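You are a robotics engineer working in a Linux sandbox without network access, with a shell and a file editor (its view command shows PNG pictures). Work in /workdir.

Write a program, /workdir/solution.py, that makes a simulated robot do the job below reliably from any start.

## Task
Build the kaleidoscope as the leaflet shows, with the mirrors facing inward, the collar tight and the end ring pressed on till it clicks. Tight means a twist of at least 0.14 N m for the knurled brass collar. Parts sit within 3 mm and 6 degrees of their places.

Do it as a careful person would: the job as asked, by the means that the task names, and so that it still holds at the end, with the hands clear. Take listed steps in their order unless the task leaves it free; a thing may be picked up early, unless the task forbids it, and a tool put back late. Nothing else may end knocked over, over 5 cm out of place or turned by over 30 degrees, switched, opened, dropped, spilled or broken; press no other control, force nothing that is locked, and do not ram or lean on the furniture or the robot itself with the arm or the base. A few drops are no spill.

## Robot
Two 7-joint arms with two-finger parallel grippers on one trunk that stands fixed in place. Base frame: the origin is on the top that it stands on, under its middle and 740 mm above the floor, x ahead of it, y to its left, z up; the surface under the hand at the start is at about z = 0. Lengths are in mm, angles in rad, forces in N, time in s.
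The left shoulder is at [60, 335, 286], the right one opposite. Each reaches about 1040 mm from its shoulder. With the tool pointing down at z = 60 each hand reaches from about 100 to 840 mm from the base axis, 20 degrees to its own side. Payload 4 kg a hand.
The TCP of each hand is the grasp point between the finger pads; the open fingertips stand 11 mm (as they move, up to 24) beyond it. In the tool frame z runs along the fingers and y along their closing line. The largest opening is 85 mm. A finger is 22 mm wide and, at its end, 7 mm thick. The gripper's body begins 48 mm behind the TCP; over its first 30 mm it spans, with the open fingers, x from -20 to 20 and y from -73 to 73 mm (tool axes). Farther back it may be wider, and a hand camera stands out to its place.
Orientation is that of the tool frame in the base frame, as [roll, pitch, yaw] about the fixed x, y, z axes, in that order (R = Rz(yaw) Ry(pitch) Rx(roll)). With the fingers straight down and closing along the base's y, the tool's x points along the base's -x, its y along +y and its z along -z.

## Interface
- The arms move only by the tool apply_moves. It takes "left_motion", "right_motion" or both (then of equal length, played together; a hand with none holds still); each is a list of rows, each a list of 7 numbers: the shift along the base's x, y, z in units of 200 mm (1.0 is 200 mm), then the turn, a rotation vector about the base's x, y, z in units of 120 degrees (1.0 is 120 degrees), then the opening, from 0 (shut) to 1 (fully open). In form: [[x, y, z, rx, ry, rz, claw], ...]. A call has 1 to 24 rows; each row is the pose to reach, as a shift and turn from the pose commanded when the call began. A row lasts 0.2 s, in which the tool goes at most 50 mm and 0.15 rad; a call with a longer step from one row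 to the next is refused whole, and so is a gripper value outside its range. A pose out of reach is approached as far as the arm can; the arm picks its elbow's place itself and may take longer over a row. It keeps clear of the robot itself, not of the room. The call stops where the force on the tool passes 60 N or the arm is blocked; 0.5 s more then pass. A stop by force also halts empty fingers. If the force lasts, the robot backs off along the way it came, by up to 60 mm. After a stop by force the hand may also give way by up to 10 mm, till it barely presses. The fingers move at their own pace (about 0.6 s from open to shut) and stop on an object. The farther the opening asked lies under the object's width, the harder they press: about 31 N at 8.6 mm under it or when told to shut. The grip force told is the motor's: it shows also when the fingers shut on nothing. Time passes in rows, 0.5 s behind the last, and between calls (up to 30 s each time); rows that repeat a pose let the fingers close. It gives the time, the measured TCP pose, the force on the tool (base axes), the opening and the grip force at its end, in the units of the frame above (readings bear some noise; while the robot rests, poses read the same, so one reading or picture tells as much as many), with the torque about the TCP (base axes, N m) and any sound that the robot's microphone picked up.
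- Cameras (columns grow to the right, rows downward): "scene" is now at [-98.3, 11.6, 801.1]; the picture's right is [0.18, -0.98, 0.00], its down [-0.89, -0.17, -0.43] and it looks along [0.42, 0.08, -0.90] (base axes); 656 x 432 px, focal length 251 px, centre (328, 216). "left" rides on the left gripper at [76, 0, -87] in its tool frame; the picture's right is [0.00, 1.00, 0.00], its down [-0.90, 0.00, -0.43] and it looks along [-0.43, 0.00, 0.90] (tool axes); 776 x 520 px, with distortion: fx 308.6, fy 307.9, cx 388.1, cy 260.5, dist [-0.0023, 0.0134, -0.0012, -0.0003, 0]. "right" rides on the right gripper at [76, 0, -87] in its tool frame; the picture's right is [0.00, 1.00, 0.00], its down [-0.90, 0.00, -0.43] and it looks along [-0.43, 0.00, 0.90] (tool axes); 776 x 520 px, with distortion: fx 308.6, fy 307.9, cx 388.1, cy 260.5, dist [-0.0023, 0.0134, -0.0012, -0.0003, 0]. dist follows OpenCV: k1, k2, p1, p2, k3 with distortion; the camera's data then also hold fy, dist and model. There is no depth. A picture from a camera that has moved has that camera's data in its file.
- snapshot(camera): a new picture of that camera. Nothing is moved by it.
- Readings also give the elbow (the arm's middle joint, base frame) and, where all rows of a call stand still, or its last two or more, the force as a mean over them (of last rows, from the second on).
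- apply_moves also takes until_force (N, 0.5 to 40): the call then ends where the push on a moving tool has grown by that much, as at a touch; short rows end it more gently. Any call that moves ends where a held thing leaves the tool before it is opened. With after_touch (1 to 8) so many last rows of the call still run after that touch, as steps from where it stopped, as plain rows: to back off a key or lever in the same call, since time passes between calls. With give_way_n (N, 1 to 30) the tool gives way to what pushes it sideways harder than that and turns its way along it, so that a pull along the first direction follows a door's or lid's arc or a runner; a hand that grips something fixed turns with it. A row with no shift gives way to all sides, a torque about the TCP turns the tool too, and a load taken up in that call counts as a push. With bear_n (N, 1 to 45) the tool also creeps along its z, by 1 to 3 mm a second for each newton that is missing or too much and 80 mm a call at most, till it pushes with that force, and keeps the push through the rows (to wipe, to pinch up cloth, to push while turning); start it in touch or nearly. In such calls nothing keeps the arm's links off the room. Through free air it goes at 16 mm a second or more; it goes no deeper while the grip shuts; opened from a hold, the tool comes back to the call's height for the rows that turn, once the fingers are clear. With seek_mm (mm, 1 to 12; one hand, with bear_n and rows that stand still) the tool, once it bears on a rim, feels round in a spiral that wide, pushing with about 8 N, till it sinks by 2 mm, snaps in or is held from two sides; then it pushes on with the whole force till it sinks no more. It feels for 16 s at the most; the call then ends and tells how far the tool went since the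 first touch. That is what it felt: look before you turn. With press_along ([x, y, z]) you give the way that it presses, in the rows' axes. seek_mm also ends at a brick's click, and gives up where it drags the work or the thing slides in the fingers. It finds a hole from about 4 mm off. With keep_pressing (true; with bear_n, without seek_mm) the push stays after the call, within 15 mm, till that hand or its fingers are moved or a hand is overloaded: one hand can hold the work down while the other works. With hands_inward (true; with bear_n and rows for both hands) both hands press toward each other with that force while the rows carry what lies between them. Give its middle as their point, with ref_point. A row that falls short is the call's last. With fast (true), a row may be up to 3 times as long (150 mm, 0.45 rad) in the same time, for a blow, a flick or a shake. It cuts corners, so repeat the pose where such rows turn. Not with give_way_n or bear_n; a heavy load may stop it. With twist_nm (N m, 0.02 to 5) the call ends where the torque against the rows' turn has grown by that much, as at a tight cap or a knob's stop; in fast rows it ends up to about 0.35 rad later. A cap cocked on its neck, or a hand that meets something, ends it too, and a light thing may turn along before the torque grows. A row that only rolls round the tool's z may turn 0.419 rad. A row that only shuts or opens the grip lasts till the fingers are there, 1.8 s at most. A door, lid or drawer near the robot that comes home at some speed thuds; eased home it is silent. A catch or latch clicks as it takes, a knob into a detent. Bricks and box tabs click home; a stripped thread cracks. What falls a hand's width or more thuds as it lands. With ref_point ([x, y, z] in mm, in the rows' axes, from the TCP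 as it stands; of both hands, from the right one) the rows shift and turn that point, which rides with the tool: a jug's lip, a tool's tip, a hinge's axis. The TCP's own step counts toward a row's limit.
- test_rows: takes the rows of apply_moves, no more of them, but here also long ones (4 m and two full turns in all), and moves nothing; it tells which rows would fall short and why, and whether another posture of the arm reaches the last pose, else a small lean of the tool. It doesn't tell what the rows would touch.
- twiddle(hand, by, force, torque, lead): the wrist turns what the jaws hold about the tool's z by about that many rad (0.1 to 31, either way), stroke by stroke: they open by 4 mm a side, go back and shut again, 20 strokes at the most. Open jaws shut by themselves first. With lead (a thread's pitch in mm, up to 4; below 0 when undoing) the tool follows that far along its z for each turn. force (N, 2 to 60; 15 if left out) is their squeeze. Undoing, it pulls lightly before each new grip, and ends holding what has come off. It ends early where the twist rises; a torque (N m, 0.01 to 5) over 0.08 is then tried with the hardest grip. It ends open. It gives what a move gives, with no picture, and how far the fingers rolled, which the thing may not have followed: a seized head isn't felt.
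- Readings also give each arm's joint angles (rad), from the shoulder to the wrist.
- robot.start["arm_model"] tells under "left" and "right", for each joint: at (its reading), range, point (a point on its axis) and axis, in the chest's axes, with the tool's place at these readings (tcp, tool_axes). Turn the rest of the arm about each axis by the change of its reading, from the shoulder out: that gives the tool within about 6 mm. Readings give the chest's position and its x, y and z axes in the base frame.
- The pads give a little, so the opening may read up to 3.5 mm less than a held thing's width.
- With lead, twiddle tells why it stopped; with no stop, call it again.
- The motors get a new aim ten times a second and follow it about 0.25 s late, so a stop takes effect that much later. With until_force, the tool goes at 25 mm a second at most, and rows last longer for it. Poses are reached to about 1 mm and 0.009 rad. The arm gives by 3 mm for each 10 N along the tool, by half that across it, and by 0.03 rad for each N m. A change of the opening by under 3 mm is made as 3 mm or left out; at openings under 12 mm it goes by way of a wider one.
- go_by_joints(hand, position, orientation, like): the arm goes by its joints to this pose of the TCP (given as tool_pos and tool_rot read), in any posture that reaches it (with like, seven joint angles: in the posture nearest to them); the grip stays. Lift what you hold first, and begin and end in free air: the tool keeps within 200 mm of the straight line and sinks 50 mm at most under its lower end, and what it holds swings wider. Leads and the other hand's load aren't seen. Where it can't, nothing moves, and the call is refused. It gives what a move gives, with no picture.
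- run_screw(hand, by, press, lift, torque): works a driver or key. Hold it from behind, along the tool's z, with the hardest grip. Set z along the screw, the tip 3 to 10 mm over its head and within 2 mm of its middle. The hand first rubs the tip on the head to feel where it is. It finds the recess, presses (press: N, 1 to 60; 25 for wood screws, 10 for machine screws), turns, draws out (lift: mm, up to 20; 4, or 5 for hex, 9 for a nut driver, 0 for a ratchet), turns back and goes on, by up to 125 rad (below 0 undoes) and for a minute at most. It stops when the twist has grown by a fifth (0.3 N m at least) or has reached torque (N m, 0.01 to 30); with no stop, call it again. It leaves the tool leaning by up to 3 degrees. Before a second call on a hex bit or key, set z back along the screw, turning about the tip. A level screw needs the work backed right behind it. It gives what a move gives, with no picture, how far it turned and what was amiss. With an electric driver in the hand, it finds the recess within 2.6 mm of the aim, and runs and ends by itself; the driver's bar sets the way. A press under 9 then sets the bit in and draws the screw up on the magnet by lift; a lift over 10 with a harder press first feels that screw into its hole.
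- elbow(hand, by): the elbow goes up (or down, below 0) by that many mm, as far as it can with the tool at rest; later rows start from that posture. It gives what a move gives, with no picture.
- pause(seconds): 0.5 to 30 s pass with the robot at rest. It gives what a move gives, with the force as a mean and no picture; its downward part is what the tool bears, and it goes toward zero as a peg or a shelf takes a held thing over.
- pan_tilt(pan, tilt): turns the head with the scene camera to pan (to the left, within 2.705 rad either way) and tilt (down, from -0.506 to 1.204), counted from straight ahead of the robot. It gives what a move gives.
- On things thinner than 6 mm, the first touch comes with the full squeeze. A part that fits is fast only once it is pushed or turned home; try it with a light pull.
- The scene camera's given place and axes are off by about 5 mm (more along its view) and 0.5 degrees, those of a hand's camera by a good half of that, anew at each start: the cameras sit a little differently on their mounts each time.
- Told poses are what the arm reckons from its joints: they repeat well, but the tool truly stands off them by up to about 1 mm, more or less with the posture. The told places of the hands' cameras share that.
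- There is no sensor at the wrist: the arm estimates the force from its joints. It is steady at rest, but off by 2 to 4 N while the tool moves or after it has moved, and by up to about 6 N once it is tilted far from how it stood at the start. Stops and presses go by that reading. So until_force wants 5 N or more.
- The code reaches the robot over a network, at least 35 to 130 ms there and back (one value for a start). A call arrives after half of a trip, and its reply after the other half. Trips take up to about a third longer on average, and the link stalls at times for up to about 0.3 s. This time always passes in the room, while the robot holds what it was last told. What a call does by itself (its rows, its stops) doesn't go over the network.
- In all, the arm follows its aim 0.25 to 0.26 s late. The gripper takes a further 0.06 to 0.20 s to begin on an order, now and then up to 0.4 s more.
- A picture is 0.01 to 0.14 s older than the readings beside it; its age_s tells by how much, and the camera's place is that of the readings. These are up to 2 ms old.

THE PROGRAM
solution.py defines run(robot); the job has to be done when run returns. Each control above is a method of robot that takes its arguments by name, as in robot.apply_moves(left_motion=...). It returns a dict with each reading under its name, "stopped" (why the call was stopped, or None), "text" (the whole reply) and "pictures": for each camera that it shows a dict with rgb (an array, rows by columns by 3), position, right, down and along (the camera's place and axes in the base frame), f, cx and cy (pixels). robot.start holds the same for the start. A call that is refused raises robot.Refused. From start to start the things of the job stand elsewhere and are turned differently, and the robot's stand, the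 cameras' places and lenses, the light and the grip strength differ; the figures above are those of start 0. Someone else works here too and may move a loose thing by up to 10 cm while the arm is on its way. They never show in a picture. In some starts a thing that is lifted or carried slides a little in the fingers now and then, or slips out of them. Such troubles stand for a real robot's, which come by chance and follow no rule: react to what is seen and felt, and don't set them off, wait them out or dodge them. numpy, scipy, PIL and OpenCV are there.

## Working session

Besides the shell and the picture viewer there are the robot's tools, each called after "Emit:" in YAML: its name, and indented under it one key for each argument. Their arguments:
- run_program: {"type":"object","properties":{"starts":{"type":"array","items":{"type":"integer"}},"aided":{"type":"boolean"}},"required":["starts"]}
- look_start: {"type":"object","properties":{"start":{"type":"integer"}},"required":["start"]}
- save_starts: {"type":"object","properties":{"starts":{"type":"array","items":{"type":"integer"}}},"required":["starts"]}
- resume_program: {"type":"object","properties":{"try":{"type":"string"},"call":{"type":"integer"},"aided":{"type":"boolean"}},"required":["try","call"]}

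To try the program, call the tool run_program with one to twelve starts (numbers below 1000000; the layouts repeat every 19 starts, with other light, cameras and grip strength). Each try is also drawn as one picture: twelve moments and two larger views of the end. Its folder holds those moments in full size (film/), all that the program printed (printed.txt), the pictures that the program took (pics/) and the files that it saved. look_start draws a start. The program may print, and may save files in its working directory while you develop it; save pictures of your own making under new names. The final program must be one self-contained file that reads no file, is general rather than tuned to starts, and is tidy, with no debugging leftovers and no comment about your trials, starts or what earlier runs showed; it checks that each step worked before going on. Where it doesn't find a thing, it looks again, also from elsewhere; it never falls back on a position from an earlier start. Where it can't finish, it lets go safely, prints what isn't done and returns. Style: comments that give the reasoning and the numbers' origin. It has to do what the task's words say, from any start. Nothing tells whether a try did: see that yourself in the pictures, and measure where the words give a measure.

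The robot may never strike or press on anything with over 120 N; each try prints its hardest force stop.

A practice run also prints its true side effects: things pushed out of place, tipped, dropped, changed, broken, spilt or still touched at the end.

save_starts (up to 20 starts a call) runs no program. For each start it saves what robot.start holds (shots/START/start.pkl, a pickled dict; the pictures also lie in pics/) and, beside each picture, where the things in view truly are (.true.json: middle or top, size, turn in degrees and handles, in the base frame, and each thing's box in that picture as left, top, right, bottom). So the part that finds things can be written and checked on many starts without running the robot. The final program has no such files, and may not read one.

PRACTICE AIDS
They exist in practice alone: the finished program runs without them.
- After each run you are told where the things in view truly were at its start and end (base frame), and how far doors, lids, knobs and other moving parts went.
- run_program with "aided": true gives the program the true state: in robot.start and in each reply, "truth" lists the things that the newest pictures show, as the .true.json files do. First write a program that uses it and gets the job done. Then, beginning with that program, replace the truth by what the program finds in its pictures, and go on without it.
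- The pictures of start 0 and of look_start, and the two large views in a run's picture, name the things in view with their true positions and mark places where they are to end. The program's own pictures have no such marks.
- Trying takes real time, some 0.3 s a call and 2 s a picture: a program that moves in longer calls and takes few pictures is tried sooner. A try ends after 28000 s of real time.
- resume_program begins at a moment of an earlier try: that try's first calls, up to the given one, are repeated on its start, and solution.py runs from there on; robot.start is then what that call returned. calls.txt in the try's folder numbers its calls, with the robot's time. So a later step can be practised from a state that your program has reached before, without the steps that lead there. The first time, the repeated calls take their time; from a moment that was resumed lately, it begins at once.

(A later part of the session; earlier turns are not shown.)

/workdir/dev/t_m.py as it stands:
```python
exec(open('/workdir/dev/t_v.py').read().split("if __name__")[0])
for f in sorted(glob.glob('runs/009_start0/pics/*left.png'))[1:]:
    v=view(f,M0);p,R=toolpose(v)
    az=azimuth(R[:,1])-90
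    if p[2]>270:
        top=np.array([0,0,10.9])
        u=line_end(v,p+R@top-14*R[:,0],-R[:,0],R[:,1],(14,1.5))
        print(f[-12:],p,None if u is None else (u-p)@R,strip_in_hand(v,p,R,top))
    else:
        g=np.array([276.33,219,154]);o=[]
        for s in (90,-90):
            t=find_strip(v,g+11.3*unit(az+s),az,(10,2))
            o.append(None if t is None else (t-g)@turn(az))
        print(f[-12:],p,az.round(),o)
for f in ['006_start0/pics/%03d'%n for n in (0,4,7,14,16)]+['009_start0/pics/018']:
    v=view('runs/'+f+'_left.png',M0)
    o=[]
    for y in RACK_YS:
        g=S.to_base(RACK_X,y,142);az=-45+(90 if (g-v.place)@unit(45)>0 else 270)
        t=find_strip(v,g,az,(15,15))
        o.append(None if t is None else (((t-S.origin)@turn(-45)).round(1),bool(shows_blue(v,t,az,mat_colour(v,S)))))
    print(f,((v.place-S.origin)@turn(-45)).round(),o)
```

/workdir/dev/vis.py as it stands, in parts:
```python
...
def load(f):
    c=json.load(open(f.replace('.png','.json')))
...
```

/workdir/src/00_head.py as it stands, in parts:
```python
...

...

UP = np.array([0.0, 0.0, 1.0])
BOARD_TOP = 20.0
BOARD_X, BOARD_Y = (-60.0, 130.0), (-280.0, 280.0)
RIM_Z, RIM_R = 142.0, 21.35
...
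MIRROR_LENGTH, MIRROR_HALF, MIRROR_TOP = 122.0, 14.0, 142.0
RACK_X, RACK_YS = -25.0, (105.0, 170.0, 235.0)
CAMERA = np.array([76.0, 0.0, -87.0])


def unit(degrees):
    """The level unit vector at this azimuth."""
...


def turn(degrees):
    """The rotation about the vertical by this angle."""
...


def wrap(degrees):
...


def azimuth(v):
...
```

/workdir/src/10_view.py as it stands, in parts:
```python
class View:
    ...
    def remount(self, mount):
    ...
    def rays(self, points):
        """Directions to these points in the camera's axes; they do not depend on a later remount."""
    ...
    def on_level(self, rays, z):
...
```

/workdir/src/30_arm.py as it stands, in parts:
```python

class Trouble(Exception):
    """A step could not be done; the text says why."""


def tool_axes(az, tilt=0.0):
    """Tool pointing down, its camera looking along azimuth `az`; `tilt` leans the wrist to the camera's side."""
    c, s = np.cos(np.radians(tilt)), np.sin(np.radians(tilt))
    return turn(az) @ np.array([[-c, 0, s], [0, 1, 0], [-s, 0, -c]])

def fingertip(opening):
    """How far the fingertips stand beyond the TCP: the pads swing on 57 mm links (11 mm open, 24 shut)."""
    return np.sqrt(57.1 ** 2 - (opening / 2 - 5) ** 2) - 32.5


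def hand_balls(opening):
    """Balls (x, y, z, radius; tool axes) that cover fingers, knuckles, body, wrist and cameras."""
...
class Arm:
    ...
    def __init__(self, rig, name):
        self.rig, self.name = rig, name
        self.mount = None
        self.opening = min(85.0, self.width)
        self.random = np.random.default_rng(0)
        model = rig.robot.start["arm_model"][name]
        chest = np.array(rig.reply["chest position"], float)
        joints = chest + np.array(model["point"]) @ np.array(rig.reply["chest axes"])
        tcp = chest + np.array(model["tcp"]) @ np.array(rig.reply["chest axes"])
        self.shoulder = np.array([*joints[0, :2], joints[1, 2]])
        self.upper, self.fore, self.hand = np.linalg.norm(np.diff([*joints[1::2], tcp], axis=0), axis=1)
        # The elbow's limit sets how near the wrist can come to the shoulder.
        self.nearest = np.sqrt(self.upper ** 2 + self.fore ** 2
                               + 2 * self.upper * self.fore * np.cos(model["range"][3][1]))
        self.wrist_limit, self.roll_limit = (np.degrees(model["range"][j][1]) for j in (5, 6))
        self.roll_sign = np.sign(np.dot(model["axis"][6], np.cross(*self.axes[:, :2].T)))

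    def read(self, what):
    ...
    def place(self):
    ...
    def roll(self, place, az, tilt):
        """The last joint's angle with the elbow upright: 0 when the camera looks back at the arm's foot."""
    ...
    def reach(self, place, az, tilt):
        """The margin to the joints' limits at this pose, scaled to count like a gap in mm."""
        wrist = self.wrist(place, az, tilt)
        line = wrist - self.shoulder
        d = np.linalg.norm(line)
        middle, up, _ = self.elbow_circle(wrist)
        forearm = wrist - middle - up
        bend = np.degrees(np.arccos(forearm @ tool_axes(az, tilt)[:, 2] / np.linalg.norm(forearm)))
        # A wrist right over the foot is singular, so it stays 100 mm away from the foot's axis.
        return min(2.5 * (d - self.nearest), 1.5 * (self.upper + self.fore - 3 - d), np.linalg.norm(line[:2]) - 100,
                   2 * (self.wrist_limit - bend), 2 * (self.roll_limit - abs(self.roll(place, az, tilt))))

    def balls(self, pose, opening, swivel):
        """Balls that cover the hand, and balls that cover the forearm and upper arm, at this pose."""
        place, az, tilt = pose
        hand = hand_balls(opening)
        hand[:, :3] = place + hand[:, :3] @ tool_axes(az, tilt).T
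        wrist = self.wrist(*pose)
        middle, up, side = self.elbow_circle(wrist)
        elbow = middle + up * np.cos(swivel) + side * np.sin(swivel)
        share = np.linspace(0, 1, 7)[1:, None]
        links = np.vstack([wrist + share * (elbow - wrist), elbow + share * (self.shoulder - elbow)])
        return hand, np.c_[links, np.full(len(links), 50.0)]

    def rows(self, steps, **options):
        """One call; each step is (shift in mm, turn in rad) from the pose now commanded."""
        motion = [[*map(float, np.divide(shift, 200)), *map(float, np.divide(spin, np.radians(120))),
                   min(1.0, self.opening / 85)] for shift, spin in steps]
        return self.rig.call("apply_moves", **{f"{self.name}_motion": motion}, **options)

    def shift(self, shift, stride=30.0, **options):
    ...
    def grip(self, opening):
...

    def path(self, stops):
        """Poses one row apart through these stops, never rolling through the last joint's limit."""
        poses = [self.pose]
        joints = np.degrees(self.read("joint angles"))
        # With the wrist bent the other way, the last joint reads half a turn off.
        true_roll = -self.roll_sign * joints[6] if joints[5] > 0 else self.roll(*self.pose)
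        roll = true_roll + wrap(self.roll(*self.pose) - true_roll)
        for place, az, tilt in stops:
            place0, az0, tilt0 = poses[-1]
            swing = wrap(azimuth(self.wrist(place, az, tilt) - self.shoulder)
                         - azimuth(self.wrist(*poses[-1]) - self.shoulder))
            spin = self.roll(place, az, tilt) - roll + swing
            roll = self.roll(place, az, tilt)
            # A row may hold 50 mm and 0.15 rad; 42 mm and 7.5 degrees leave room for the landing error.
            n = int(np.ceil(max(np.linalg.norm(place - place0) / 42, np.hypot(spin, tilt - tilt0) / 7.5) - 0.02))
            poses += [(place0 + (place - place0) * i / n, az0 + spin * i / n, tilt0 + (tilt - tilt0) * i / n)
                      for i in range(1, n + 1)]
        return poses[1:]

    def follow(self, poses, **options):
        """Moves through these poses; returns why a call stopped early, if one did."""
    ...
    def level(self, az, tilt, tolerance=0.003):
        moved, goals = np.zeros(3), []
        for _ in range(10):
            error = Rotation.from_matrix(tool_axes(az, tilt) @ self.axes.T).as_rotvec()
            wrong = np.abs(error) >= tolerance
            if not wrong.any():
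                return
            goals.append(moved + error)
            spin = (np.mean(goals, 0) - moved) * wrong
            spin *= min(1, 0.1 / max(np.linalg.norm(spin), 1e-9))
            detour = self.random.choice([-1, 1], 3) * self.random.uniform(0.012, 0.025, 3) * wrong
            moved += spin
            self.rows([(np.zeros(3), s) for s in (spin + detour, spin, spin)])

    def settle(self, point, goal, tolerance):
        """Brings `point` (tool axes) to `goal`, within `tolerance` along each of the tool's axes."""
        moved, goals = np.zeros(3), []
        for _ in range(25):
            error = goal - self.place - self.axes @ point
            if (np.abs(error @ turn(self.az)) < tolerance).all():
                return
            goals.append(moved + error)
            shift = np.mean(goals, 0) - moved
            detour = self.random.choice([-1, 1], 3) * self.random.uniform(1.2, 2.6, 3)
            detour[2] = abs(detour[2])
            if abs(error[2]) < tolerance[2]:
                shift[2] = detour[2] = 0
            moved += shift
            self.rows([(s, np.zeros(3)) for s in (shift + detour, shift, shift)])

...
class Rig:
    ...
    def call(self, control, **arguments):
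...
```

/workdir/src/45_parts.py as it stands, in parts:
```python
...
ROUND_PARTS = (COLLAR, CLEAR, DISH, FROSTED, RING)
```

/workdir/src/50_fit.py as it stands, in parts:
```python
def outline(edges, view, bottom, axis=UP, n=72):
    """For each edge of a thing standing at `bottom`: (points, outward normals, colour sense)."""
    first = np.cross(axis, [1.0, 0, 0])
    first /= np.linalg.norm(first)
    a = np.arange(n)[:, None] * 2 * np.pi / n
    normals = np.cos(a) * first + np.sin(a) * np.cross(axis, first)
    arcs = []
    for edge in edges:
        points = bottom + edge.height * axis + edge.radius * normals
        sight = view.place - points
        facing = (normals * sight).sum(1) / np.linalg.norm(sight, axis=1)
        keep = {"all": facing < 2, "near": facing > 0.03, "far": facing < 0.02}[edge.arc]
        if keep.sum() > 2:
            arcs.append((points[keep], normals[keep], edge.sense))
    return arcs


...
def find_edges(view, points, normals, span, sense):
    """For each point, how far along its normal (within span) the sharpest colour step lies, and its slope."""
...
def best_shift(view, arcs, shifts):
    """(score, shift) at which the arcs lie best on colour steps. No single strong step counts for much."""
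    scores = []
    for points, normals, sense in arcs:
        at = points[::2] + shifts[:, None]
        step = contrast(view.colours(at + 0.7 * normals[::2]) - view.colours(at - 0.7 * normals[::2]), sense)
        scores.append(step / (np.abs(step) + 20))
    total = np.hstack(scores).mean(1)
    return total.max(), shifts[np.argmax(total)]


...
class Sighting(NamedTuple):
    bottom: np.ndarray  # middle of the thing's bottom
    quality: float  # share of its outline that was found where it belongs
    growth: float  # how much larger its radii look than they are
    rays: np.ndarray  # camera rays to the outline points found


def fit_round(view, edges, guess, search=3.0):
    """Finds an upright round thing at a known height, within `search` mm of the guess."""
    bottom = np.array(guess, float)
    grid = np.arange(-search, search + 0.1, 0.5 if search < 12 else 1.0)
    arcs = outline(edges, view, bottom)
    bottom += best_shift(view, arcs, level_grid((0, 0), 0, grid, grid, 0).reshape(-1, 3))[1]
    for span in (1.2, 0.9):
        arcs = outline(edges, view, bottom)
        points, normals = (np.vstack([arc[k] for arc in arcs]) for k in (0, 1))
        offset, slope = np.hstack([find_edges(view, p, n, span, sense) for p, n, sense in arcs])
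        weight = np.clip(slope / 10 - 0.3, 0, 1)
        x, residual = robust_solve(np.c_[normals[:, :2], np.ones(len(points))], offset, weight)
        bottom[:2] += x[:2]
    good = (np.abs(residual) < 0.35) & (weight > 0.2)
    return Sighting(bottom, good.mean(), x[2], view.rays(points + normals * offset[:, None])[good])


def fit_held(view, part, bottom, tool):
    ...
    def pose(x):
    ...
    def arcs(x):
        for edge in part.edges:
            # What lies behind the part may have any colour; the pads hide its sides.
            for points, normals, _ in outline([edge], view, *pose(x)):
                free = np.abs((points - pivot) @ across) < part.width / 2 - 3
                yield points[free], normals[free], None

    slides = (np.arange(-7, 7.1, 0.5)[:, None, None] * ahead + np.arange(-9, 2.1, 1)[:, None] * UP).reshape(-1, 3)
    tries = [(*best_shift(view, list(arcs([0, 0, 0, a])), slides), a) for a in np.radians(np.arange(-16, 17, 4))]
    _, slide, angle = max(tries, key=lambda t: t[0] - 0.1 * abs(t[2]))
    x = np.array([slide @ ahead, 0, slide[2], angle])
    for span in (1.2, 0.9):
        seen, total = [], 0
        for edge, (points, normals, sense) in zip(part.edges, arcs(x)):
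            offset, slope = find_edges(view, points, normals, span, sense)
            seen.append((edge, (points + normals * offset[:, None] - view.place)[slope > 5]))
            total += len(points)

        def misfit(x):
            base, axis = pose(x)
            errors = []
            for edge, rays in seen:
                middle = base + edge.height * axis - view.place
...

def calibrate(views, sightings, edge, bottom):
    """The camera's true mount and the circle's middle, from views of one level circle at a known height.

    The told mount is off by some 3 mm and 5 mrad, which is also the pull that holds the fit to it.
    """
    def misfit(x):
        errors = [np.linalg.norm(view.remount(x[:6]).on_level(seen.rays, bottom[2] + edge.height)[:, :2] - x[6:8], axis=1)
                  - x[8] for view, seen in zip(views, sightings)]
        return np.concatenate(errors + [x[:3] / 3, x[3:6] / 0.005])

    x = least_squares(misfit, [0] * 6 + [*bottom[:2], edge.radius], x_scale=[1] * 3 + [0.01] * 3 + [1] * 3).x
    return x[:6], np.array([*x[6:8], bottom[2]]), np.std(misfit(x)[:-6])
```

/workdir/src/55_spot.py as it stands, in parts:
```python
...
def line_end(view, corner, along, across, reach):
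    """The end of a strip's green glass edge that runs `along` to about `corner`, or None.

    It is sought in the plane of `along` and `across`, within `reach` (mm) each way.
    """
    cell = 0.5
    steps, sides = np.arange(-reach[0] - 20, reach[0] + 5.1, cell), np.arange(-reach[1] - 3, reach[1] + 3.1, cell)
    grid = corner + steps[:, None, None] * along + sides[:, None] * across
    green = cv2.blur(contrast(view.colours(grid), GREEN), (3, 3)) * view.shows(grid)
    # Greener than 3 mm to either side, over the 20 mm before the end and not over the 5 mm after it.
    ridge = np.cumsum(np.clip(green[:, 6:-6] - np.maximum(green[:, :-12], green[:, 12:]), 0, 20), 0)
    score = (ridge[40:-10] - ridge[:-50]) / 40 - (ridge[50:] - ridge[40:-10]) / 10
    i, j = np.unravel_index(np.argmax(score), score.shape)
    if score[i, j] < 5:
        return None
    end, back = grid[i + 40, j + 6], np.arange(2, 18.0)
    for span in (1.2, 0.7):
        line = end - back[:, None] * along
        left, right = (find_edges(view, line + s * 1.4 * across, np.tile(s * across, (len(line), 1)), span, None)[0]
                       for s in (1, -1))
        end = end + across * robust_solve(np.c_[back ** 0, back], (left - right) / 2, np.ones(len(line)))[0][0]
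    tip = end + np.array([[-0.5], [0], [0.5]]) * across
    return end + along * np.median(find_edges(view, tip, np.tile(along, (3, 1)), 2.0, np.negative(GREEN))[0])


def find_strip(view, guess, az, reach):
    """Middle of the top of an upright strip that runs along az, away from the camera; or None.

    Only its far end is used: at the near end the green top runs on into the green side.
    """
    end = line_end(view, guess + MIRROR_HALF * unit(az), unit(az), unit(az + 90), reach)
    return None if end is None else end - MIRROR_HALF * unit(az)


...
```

```bash
cd /workdir; python3 - <<'E'
s=open('src/55_spot.py').read()
old=s[s.index("    tip = end + np.array"):s.index("def find_strip")]
new='''    for span, sense in ((2.0, np.negative(GREEN)), (0.9, None)):
        tip = end + np.linspace(-0.6, 0.6, 5)[:, None] * across
        end = end + along * np.mean(find_edges(view, tip, np.tile(along, (5, 1)), span, sense)[0])
    return end


'''
open('src/55_spot.py','w').write(s.replace(old,new))
E
python3 dev/t_m.py | cut -c1-150 | head -32
```

```text
018_left.png [274.14 208.87 276.1 ] [-15.65   0.    10.9 ] (array([0.  , 0.  , 9.16]), array([ -0.76,  -0.23, 131.16]))
024_left.png [274.25 207.15 277.19] [-15.63   0.01  10.9 ] (array([0.  , 0.  , 9.18]), array([ -0.79,  -0.25, 131.18]))
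029_left.png [274.13 207.65 276.71] [-15.55   0.01  10.9 ] (array([0.  , 0.  , 9.27]), array([ -0.8 ,  -0.29, 131.27]))
047_left.png [274.34 207.78 275.91] [-15.6    0.02  10.9 ] (array([0.  , 0.  , 9.22]), array([ -0.76,  -0.22, 131.22]))
053_left.png [273.76 207.55 276.49] [-15.65   0.01  10.9 ] (array([0.  , 0.  , 9.16]), array([ -0.7 ,  -0.26, 131.16]))
060_left.png [274.25 207.77 276.59] [-15.56   0.01  10.9 ] (array([0.  , 0.  , 9.26]), array([ -0.79,  -0.28, 131.26]))
071_left.png [274.69 207.36 276.96] [-15.67   0.01  10.9 ] (array([0.  , 0.  , 9.14]), array([ -0.85,  -0.25, 131.14]))
076_left.png [273.44 207.34 275.99] [-15.66   0.02  10.9 ] (array([0.  , 0.  , 9.15]), array([ -0.69,  -0.24, 131.15]))
083_left.png [275.04 207.34 276.89] [-15.55   0.01  10.9 ] (array([0.  , 0.  , 9.27]), array([ -0.91,  -0.25, 131.27]))
092_left.png [273.81 207.52 276.82] [-15.63   0.01  10.9 ] (array([0.  , 0.  , 9.18]), array([ -0.69,  -0.31, 131.18]))
101_left.png [274.04 207.74 276.3 ] [-15.57   0.01  10.9 ] (array([0.  , 0.  , 9.24]), array([ -0.76,  -0.25, 131.24]))
107_left.png [274.53 207.44 276.1 ] [-15.61   0.01  10.9 ] (array([0. , 0. , 9.2]), array([ -0.66,  -0.24, 131.2 ]))
112_left.png [274.15 207.44 276.09] [-15.63   0.01  10.9 ] (array([0.  , 0.  , 9.18]), array([ -0.77,  -0.24, 131.18]))
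119_left.png [274.43 207.18 177.61] -195.0 [array([12.52, 11.87,  0.  ]), None]
121_left.png [274.41 207.17 177.53] -195.0 [array([-0.7 , 11.41,  0.  ]), None]
125_left.png [274.01 207.35 207.72] -195.0 [array([-0.18, 11.48,  0.  ]), None]
145_left.png [287.61 221.93 275.55] [-15.75   0.01  10.9 ] (array([0.  , 0.  , 9.06]), array([ -1.02,  -0.19, 131.06]))
150_left.png [287.32 223.59 195.13] -75.0 [None, None]
152_left.png [287.17 223.28 177.72] -75.0 [array([12.57, 11.6 ,  0.  ]), None]
154_left.png [287.18 223.28 177.73] -75.0 [array([-0.23, 11.77,  0.  ]), None]
157_left.png [286.91 223.19 207.32] -75.0 [array([-0.24, 11.57,  0.  ]), None]
179_left.png [268.45 226.28 275.68] [-15.23   0.01  10.9 ] (array([ 0. ,  0. , 10.9]), array([ -0.89,  -0.2 , 132.9 ]))
182_left.png [255.97 212.58 272.09] [-15.13   0.21  10.9 ] (array([ 0. ,  0. , 10.9]), array([ -0.91,  -0.14, 132.9 ]))
186_left.png [250.25 211.14 273.14] [-15.14   0.19  10.9 ] (array([ 0. ,  0. , 10.9]), array([ -1.01,  -0.19, 132.9 ]))
189_left.png [266.4  226.65 271.95] [-15.23   0.02  10.9 ] (array([ 0. ,  0. , 10.9]), array([ -1.07,  -0.6 , 132.9 ]))
194_left.png [267.71 227.2  177.18] 45.0 [array([12.59, 12.  ,  0.  ]), None]
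196_left.png [267.7  227.19 177.27] 45.0 [array([ 0.09, 11.82,  0.  ]), None]
199_left.png [267.82 226.67 207.27] 45.0 [array([ 0.27, 11.56,  0.  ]), None]
201_left.png [318.85 261.63 183.95] 45.0 [array([-0.11, 11.85,  0.  ]), None]
203_left.png [254.43 196.67 183.63] 45.0 [array([-0.19, 11.38,  0.  ]), None]
006_start0/pics/000 [-129.  223.  446.] [(array([-24.8, 105.3, 142. ]), False), (array([-24.8, 170.1, 142. ]), False), (array([-24.9, 234.9, 142. ]), 
006_start0/pics/004 [-13.   8. 269.] [None, None, None]
```

```bash
cd /workdir; python3 - <<'E'
import re
s=open('src/30_arm.py').read()
s=s.replace('''                   2 * (self.wrist_limit - bend), 2 * (self.roll_limit - abs(self.roll(place, az, tilt))))''','''                   2 * (self.wrist_limit - bend))''')
s=s.replace('''self.random.uniform(1.2, 2.6, 3)''','''self.random.uniform(1.2, 2.0, 3)''')
s=s.replace('''class Trouble(Exception):
    """A step could not be done; the text says why."""
''','''class Trouble(Exception):
    """The job cannot go on; the text says why."""


class Miss(Trouble):
    """One attempt at a part failed and the hand is empty; the step may start over."""
''')
s=s.replace('''def fingertip(opening):''','''def viewpoint(target, az, tilt, ahead, left, below):
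    """The tool pose from which the camera has `target` so far ahead (along az), to its left and below it."""
    camera = target - ahead * unit(az) - left * unit(az + 90) + below * UP
    return camera - tool_axes(az, tilt) @ CAMERA, az, tilt


def moved(pose, shift):
    return pose[0] + shift, pose[1], pose[2]


def fingertip(opening):''')
s=s.replace('''        moved, goals = np.zeros(3), []''','''        done, goals = np.zeros(3), []''').replace('goals.append(moved +','goals.append(done +').replace('0) - moved','0) - done').replace('moved += ','done += ')
s=s.replace('''        self.mount = None
''','''        self.mount = None
        self.load = np.zeros((0, 4))  # balls that cover what is in the fingers, in tool axes
''')
s=s.replace('''        hand = hand_balls(opening)
''','''        hand = np.vstack([hand_balls(opening), self.load])
''')
s=s.replace('''        return self.rig.call("apply_moves", **{f"{self.name}_motion": motion}, **options)
''','''        reply = self.rig.call("apply_moves", **{f"{self.name}_motion": motion}, **options)
        # Fingers that were told to shut close fully once the part is gone; the thinnest part reads 2.6 mm.
        if len(self.load) and (self.width < 1.2 or abs(self.width - self.held_width) > 4):
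            self.let_go(self.held_width + 10)
            raise Miss("it slipped out of the fingers")
        return reply
''')
s=s.replace('''    def path(self, stops):''','''    def hold(self, load):
        self.load, self.held_width = load, self.width

    def let_go(self, opening):
        self.load = self.load[:0]
        self.grip(opening)

    def path(self, stops):''')
open('src/30_arm.py','w').write(s)

s=open('src/50_fit.py').read()
s=s.replace('''    for edge in edges:
        points = bottom + edge.height * axis + edge.radius * normals''','''    for edge in edges:
        points = bottom + edge.height * axis + edge.radius * normals''')
s=s.replace('''"""For each edge of a thing standing at `bottom`: (points, outward normals, colour sense)."""''','''"""For each edge of a thing standing at `bottom`: (points, outward normals, the edge)."""''')
s=s.replace("arcs.append((points[keep], normals[keep], edge.sense))","arcs.append((points[keep], normals[keep], edge))")
s=s.replace('''    for points, normals, sense in arcs:
        at = points''','''    for points, normals, edge in arcs:
        at = points''').replace("0.7 * normals[::2]), sense)","0.7 * normals[::2]), edge.sense)")
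s=s.replace('''    rays: np.ndarray  # camera rays to the outline points found
''','''    rays: np.ndarray  # camera rays to the outline points found
    circles: np.ndarray  # radius and height of the edge that each of them lies on
''')
s=s.replace("find_edges(view, p, n, span, sense) for p, n, sense in arcs]","find_edges(view, p, n, span, edge.sense) for p, n, edge in arcs]")
s=s.replace('''    return Sighting(bottom, good.mean(), x[2], view.rays(points + normals * offset[:, None])[good])''','''    circles = np.array([edge[:2] for p, _, edge in arcs for _ in p])
    return Sighting(bottom, good.mean(), x[2], view.rays(points + normals * offset[:, None])[good], circles[good])''')
s=s.replace('''        for edge in part.edges:
            # What lies behind the part may have any colour; the pads hide its sides.
            for points, normals, _ in outline([edge], view, *pose(x)):
                free = np.abs((points - pivot) @ across) < part.width / 2 - 3
                yield points[free], normals[free], None
''','''        # What lies behind the part may have any colour; the pads hide its sides.
        for points, normals, edge in outline(part.edges, view, *pose(x)):
            free = np.abs((points - pivot) @ across) < part.width / 2 - 3
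            yield points[free], normals[free], edge._replace(sense=None)
''')
s=s.replace('''        for edge, (points, normals, sense) in zip(part.edges, arcs(x)):
            offset, slope = find_edges(view, points, normals, span, sense)''','''        for points, normals, edge in arcs(x):
            offset, slope = find_edges(view, points, normals, span, None)''')
i=s.index('def calibrate')
s=s[:i]+'''def calibrate(views, sightings):
    """The camera's true mount, the thing's place and the fit's spread, from views of one round thing.

    The told mount is off by some 3 mm and 5 mrad, which is also the pull that holds the fit to it.
    """
    bottom = np.median([seen.bottom for seen in sightings], 0)

    def misfit(x):
        errors = []
        for view, seen in zip(views, sightings):
            points = view.remount(x[:6]).on_level(seen.rays, bottom[2] + seen.circles[:, 1:])
            errors.append(np.linalg.norm(points[:, :2] - x[6:8], axis=1) - seen.circles[:, 0] - x[8])
        return np.concatenate(errors + [x[:3] / 3, x[3:6] / 0.005])

    x = least_squares(misfit, [0] * 6 + [*bottom[:2], 0], x_scale=[1] * 3 + [0.01] * 3 + [1] * 3).x
    return x[:6], np.array([*x[6:8], bottom[2]]), np.std(misfit(x)[:-6])
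'''
open('src/50_fit.py','w').write(s)
E
cat > src/40_space.py <<'E'


def gap_to_posts(balls, posts):
    """Smallest gap between balls (x, y, z, radius) and upright cylinders (x, y, radius, top) on the table."""
    posts = np.array(posts, float)
    out = np.linalg.norm(balls[:, None, :2] - posts[:, :2], axis=2) - posts[:, 2]
    over = balls[:, 2:3] - posts[:, 3]
    return np.min(np.hypot(np.maximum(out, 0), np.maximum(over, 0)) + np.minimum(np.maximum(out, over), 0) - balls[:, 3:])


def gap_between(balls, others):
    return np.min(np.linalg.norm(balls[:, None, :3] - others[:, :3], axis=2) - balls[:, 3:] - others[:, 3])


class Space:
    """What stands where, and moves that keep clear of it. The robot itself does not know the room."""

    ENOUGH = 25.0  # a gap beyond this is no better: it covers the errors of the ball model

    def __init__(self, rig, origin, yaw):
        self.rig = rig
        self.origin, self.yaw = np.array([*origin[:2], 0.0]), yaw
        # Things on the board as upright cylinders: x, y, radius, top.
        self.posts = {"socket": (0, 0, 50, 50), "barrel": (0, 0, 29, RIM_Z)}
        for y in RACK_YS:
            self.posts["rack", y] = (RACK_X, y, 25, RACK_TOP)
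            self.posts["mirror", y] = (RACK_X, y, MIRROR_HALF, MIRROR_TOP)
        for part in ROUND_PARTS:
            self.note(part, self.to_base(*part.home))
        # The head's pole leans back from the base origin to the scene camera.
        head = np.array(rig.robot.start["pictures"]["scene"]["position"], float)
        pole = np.linspace(0, 1, 20)[:, None] * [-100, 0, head[2]]
        self.pole = np.c_[pole, np.where(pole[:, 2] < 100, 50, 30)]

    def to_base(self, x, y, z):
        return self.origin + turn(self.yaw) @ [x, y, z]

    def to_board(self, point):
        return (point - self.origin) @ turn(self.yaw)

    def note(self, part, bottom):
        self.posts[part.name] = (*self.to_board(bottom)[:2], part.width / 2, bottom[2] + part.height)

    def gaps(self, arm, pose, opening, swivel=0.0, at=()):
        """Gaps to each kind of obstacle, the other arm last. `at` names the things the fingers are to work on."""
        hand, links = arm.balls(pose, opening, swivel)
        both = np.vstack([hand, links])
        other = self.rig.other(arm)
        local = np.c_[self.to_board(both[:, :3]), both[:, 3]]
        x, _, z, r = local.T
        return np.array([
            arm.reach(*pose),
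            gap_to_posts(local, [post for name, post in self.posts.items() if name not in at]),
            # A part may lie where it has not been seen, so all but the fingers stay 30 mm over the board.
            np.min((z - r)[r > 5 * bool(at)]) - (BOARD_TOP + 10),
            # The leaflet leans back by 30 degrees, 265 mm high, from just behind the board.
            np.min(np.maximum((BOARD_X[1] + 20 - x) * 0.866 + z * 0.5, z - 265) - r),
            # Behind the leaflet are the wall and, from 655 mm up, its shelves.
            np.min(np.minimum(495 - x, np.hypot(np.maximum(275 - x, 0), np.maximum(655 - z, 0))) - r),
            gap_between(both, self.pole),
            gap_to_posts(hand, [(*a.shoulder[:2], 50, a.shoulder[2] + 50) for a in (arm, other)]),
            gap_between(both, np.vstack(other.balls(other.pose, other.opening, other.swivel))),
        ])

    def strain(self, arm, poses, opening, at=()):
        """How awkward these poses are: 0 with ample room all round, infinite where one is impossible."""
        rolls = np.array([arm.roll(*pose) for pose in poses])
        # The last joint keeps 25 degrees in hand, as its angle also depends on where the elbow is.
        if np.abs(rolls).max() > arm.roll_limit - 25 or min(arm.reach(*pose) for pose in poses) < 2:
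            return np.inf
        gaps = np.min([self.gaps(arm, pose, opening, at=at) for pose in poses], 0)
        if gaps[:-1].min() < 2:
            return np.inf
        # The other arm can be sent away, so it never costs more than a gap of 5 mm would.
        gaps[-1] = max(gaps[-1], 5)
        return np.sum(np.maximum(self.ENOUGH - gaps, 0) ** 2) / 10 + 0.05 * abs(rolls[0] - arm.roll(*arm.pose))

    def tightest(self, arm, poses):
        """The smallest gap on a path; coming no nearer to a thing than at the path's ends costs nothing."""
        swivel = arm.swivel
        gaps = np.array([self.gaps(arm, pose, arm.opening, swivel) for pose in [arm.pose] + poses])
        least, ends = gaps.min(0), np.minimum(gaps[0], gaps[-1])
        return np.min(np.where(least > ends - 2, self.ENOUGH, least))

    @staticmethod
    def routes(start, goal):
        """Lists of stops from start to goal, the simplest first: straight, over an arch, round a side."""
        (p0, az0, tilt0), (p1, az1, tilt1) = start, goal
        yield [goal]
        side = unit(azimuth(p1 - p0) + 90)
        for aside in (0, 70, -70):
            for rise, fall in ((0, 1), (0.35, 1), (0, 0.65), (0.35, 0.65)):
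                for z in sorted({max(p0[2], p1[2], h) for h in (0, 240, 305)}):
                    a, b = (np.array([*(p0 + share * (p1 - p0) + aside * side)[:2], z]) for share in (rise, fall))
                    yield [(a, az0, tilt0), (b, az1, tilt1), goal]
                    yield [(a, az0, tilt0), (a, az1, tilt1), (b, az1, tilt1), goal]
                    yield [(a, az0, tilt0), (b, az0, tilt0), (b, az1, tilt1), goal]

    def plan(self, arm, goal):
        best_gap, best = -np.inf, None
        for stops in self.routes(arm.pose, goal):
            poses = arm.path(stops)
            gap = min(self.tightest(arm, poses), self.ENOUGH)
            if gap > best_gap + 2:
                best_gap, best = gap, poses
            if best_gap > self.ENOUGH - 5:
                break
        return best_gap, best

    def travel(self, arm, goal, onward=()):
        """Takes the hand to `goal` through free air. `onward` are poses that it will go to from there."""
        self.make_way(arm, [goal, *onward])
        gap, poses = self.plan(arm, goal)
        if gap < 8 and self.make_way(arm, poses + list(onward)):
            gap, poses = self.plan(arm, goal)
        if gap < 2:
            raise Trouble(f"the {arm.name} hand has no free way")
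        stopped = arm.follow(poses)
        if stopped:
            raise Trouble(stopped)
        if np.linalg.norm(arm.place - goal[0]) > 6 or abs(wrap(arm.az - goal[1])) > 3:
            raise Trouble(f"the {arm.name} hand fell short of its goal")

    def make_way(self, worker, poses):
        """Swings the other arm aside if it is in the worker's way at these poses; tells whether it moved.

        It stays at its height: raising a resting arm can bring its forearm against the shelves.
        """
        arm = self.rig.other(worker)
        needed = np.vstack([np.vstack(worker.balls(pose, worker.opening, 0.0)) for pose in poses])
        swivel, (place, az, tilt) = arm.swivel, arm.pose
        heading = azimuth(place - arm.shoulder)

        def swung(swing, radius):
            return np.array([*(arm.shoulder + radius * unit(heading + swing))[:2], place[2]]), az + swing, tilt

        def room(pose):
            return gap_between(np.vstack(arm.balls(pose, arm.opening, swivel)), needed)

        now = room(arm.pose)
        if now > 12:
            return False
        options = [(min(room(swung(swing, radius)), 130) - 0.25 * abs(swing), swing, radius)
                   for swing in range(-120, 121, 15) for radius in (240, 300, 360)]
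        for _, swing, radius in sorted(options, reverse=True):
            if room(swung(swing, radius)) < now + 10:
                continue
            path = arm.path([swung(s, radius) for s in np.linspace(0, swing, abs(swing) // 30 + 2)])
            gaps = np.array([self.gaps(arm, pose, arm.opening, swivel) for pose in [arm.pose] + path])
            if (gaps.min(0) > np.minimum(gaps[0] - 2, 15)).all():
                stopped = arm.follow(path)
                if stopped:
                    raise Trouble(stopped)
                return True
        return False
E
sed -i 's/^RACK_X, RACK_YS = .*/RACK_X, RACK_YS, RACK_TOP = -25.0, (105.0, 170.0, 235.0), 50.0/' src/00_head.py
git mv 2>/dev/null; mv src/45_parts.py src/05_parts.py; ls src
```

```text
00_head.py
05_parts.py
10_view.py
20_board.py
30_arm.py
40_space.py
50_fit.py
55_spot.py
```

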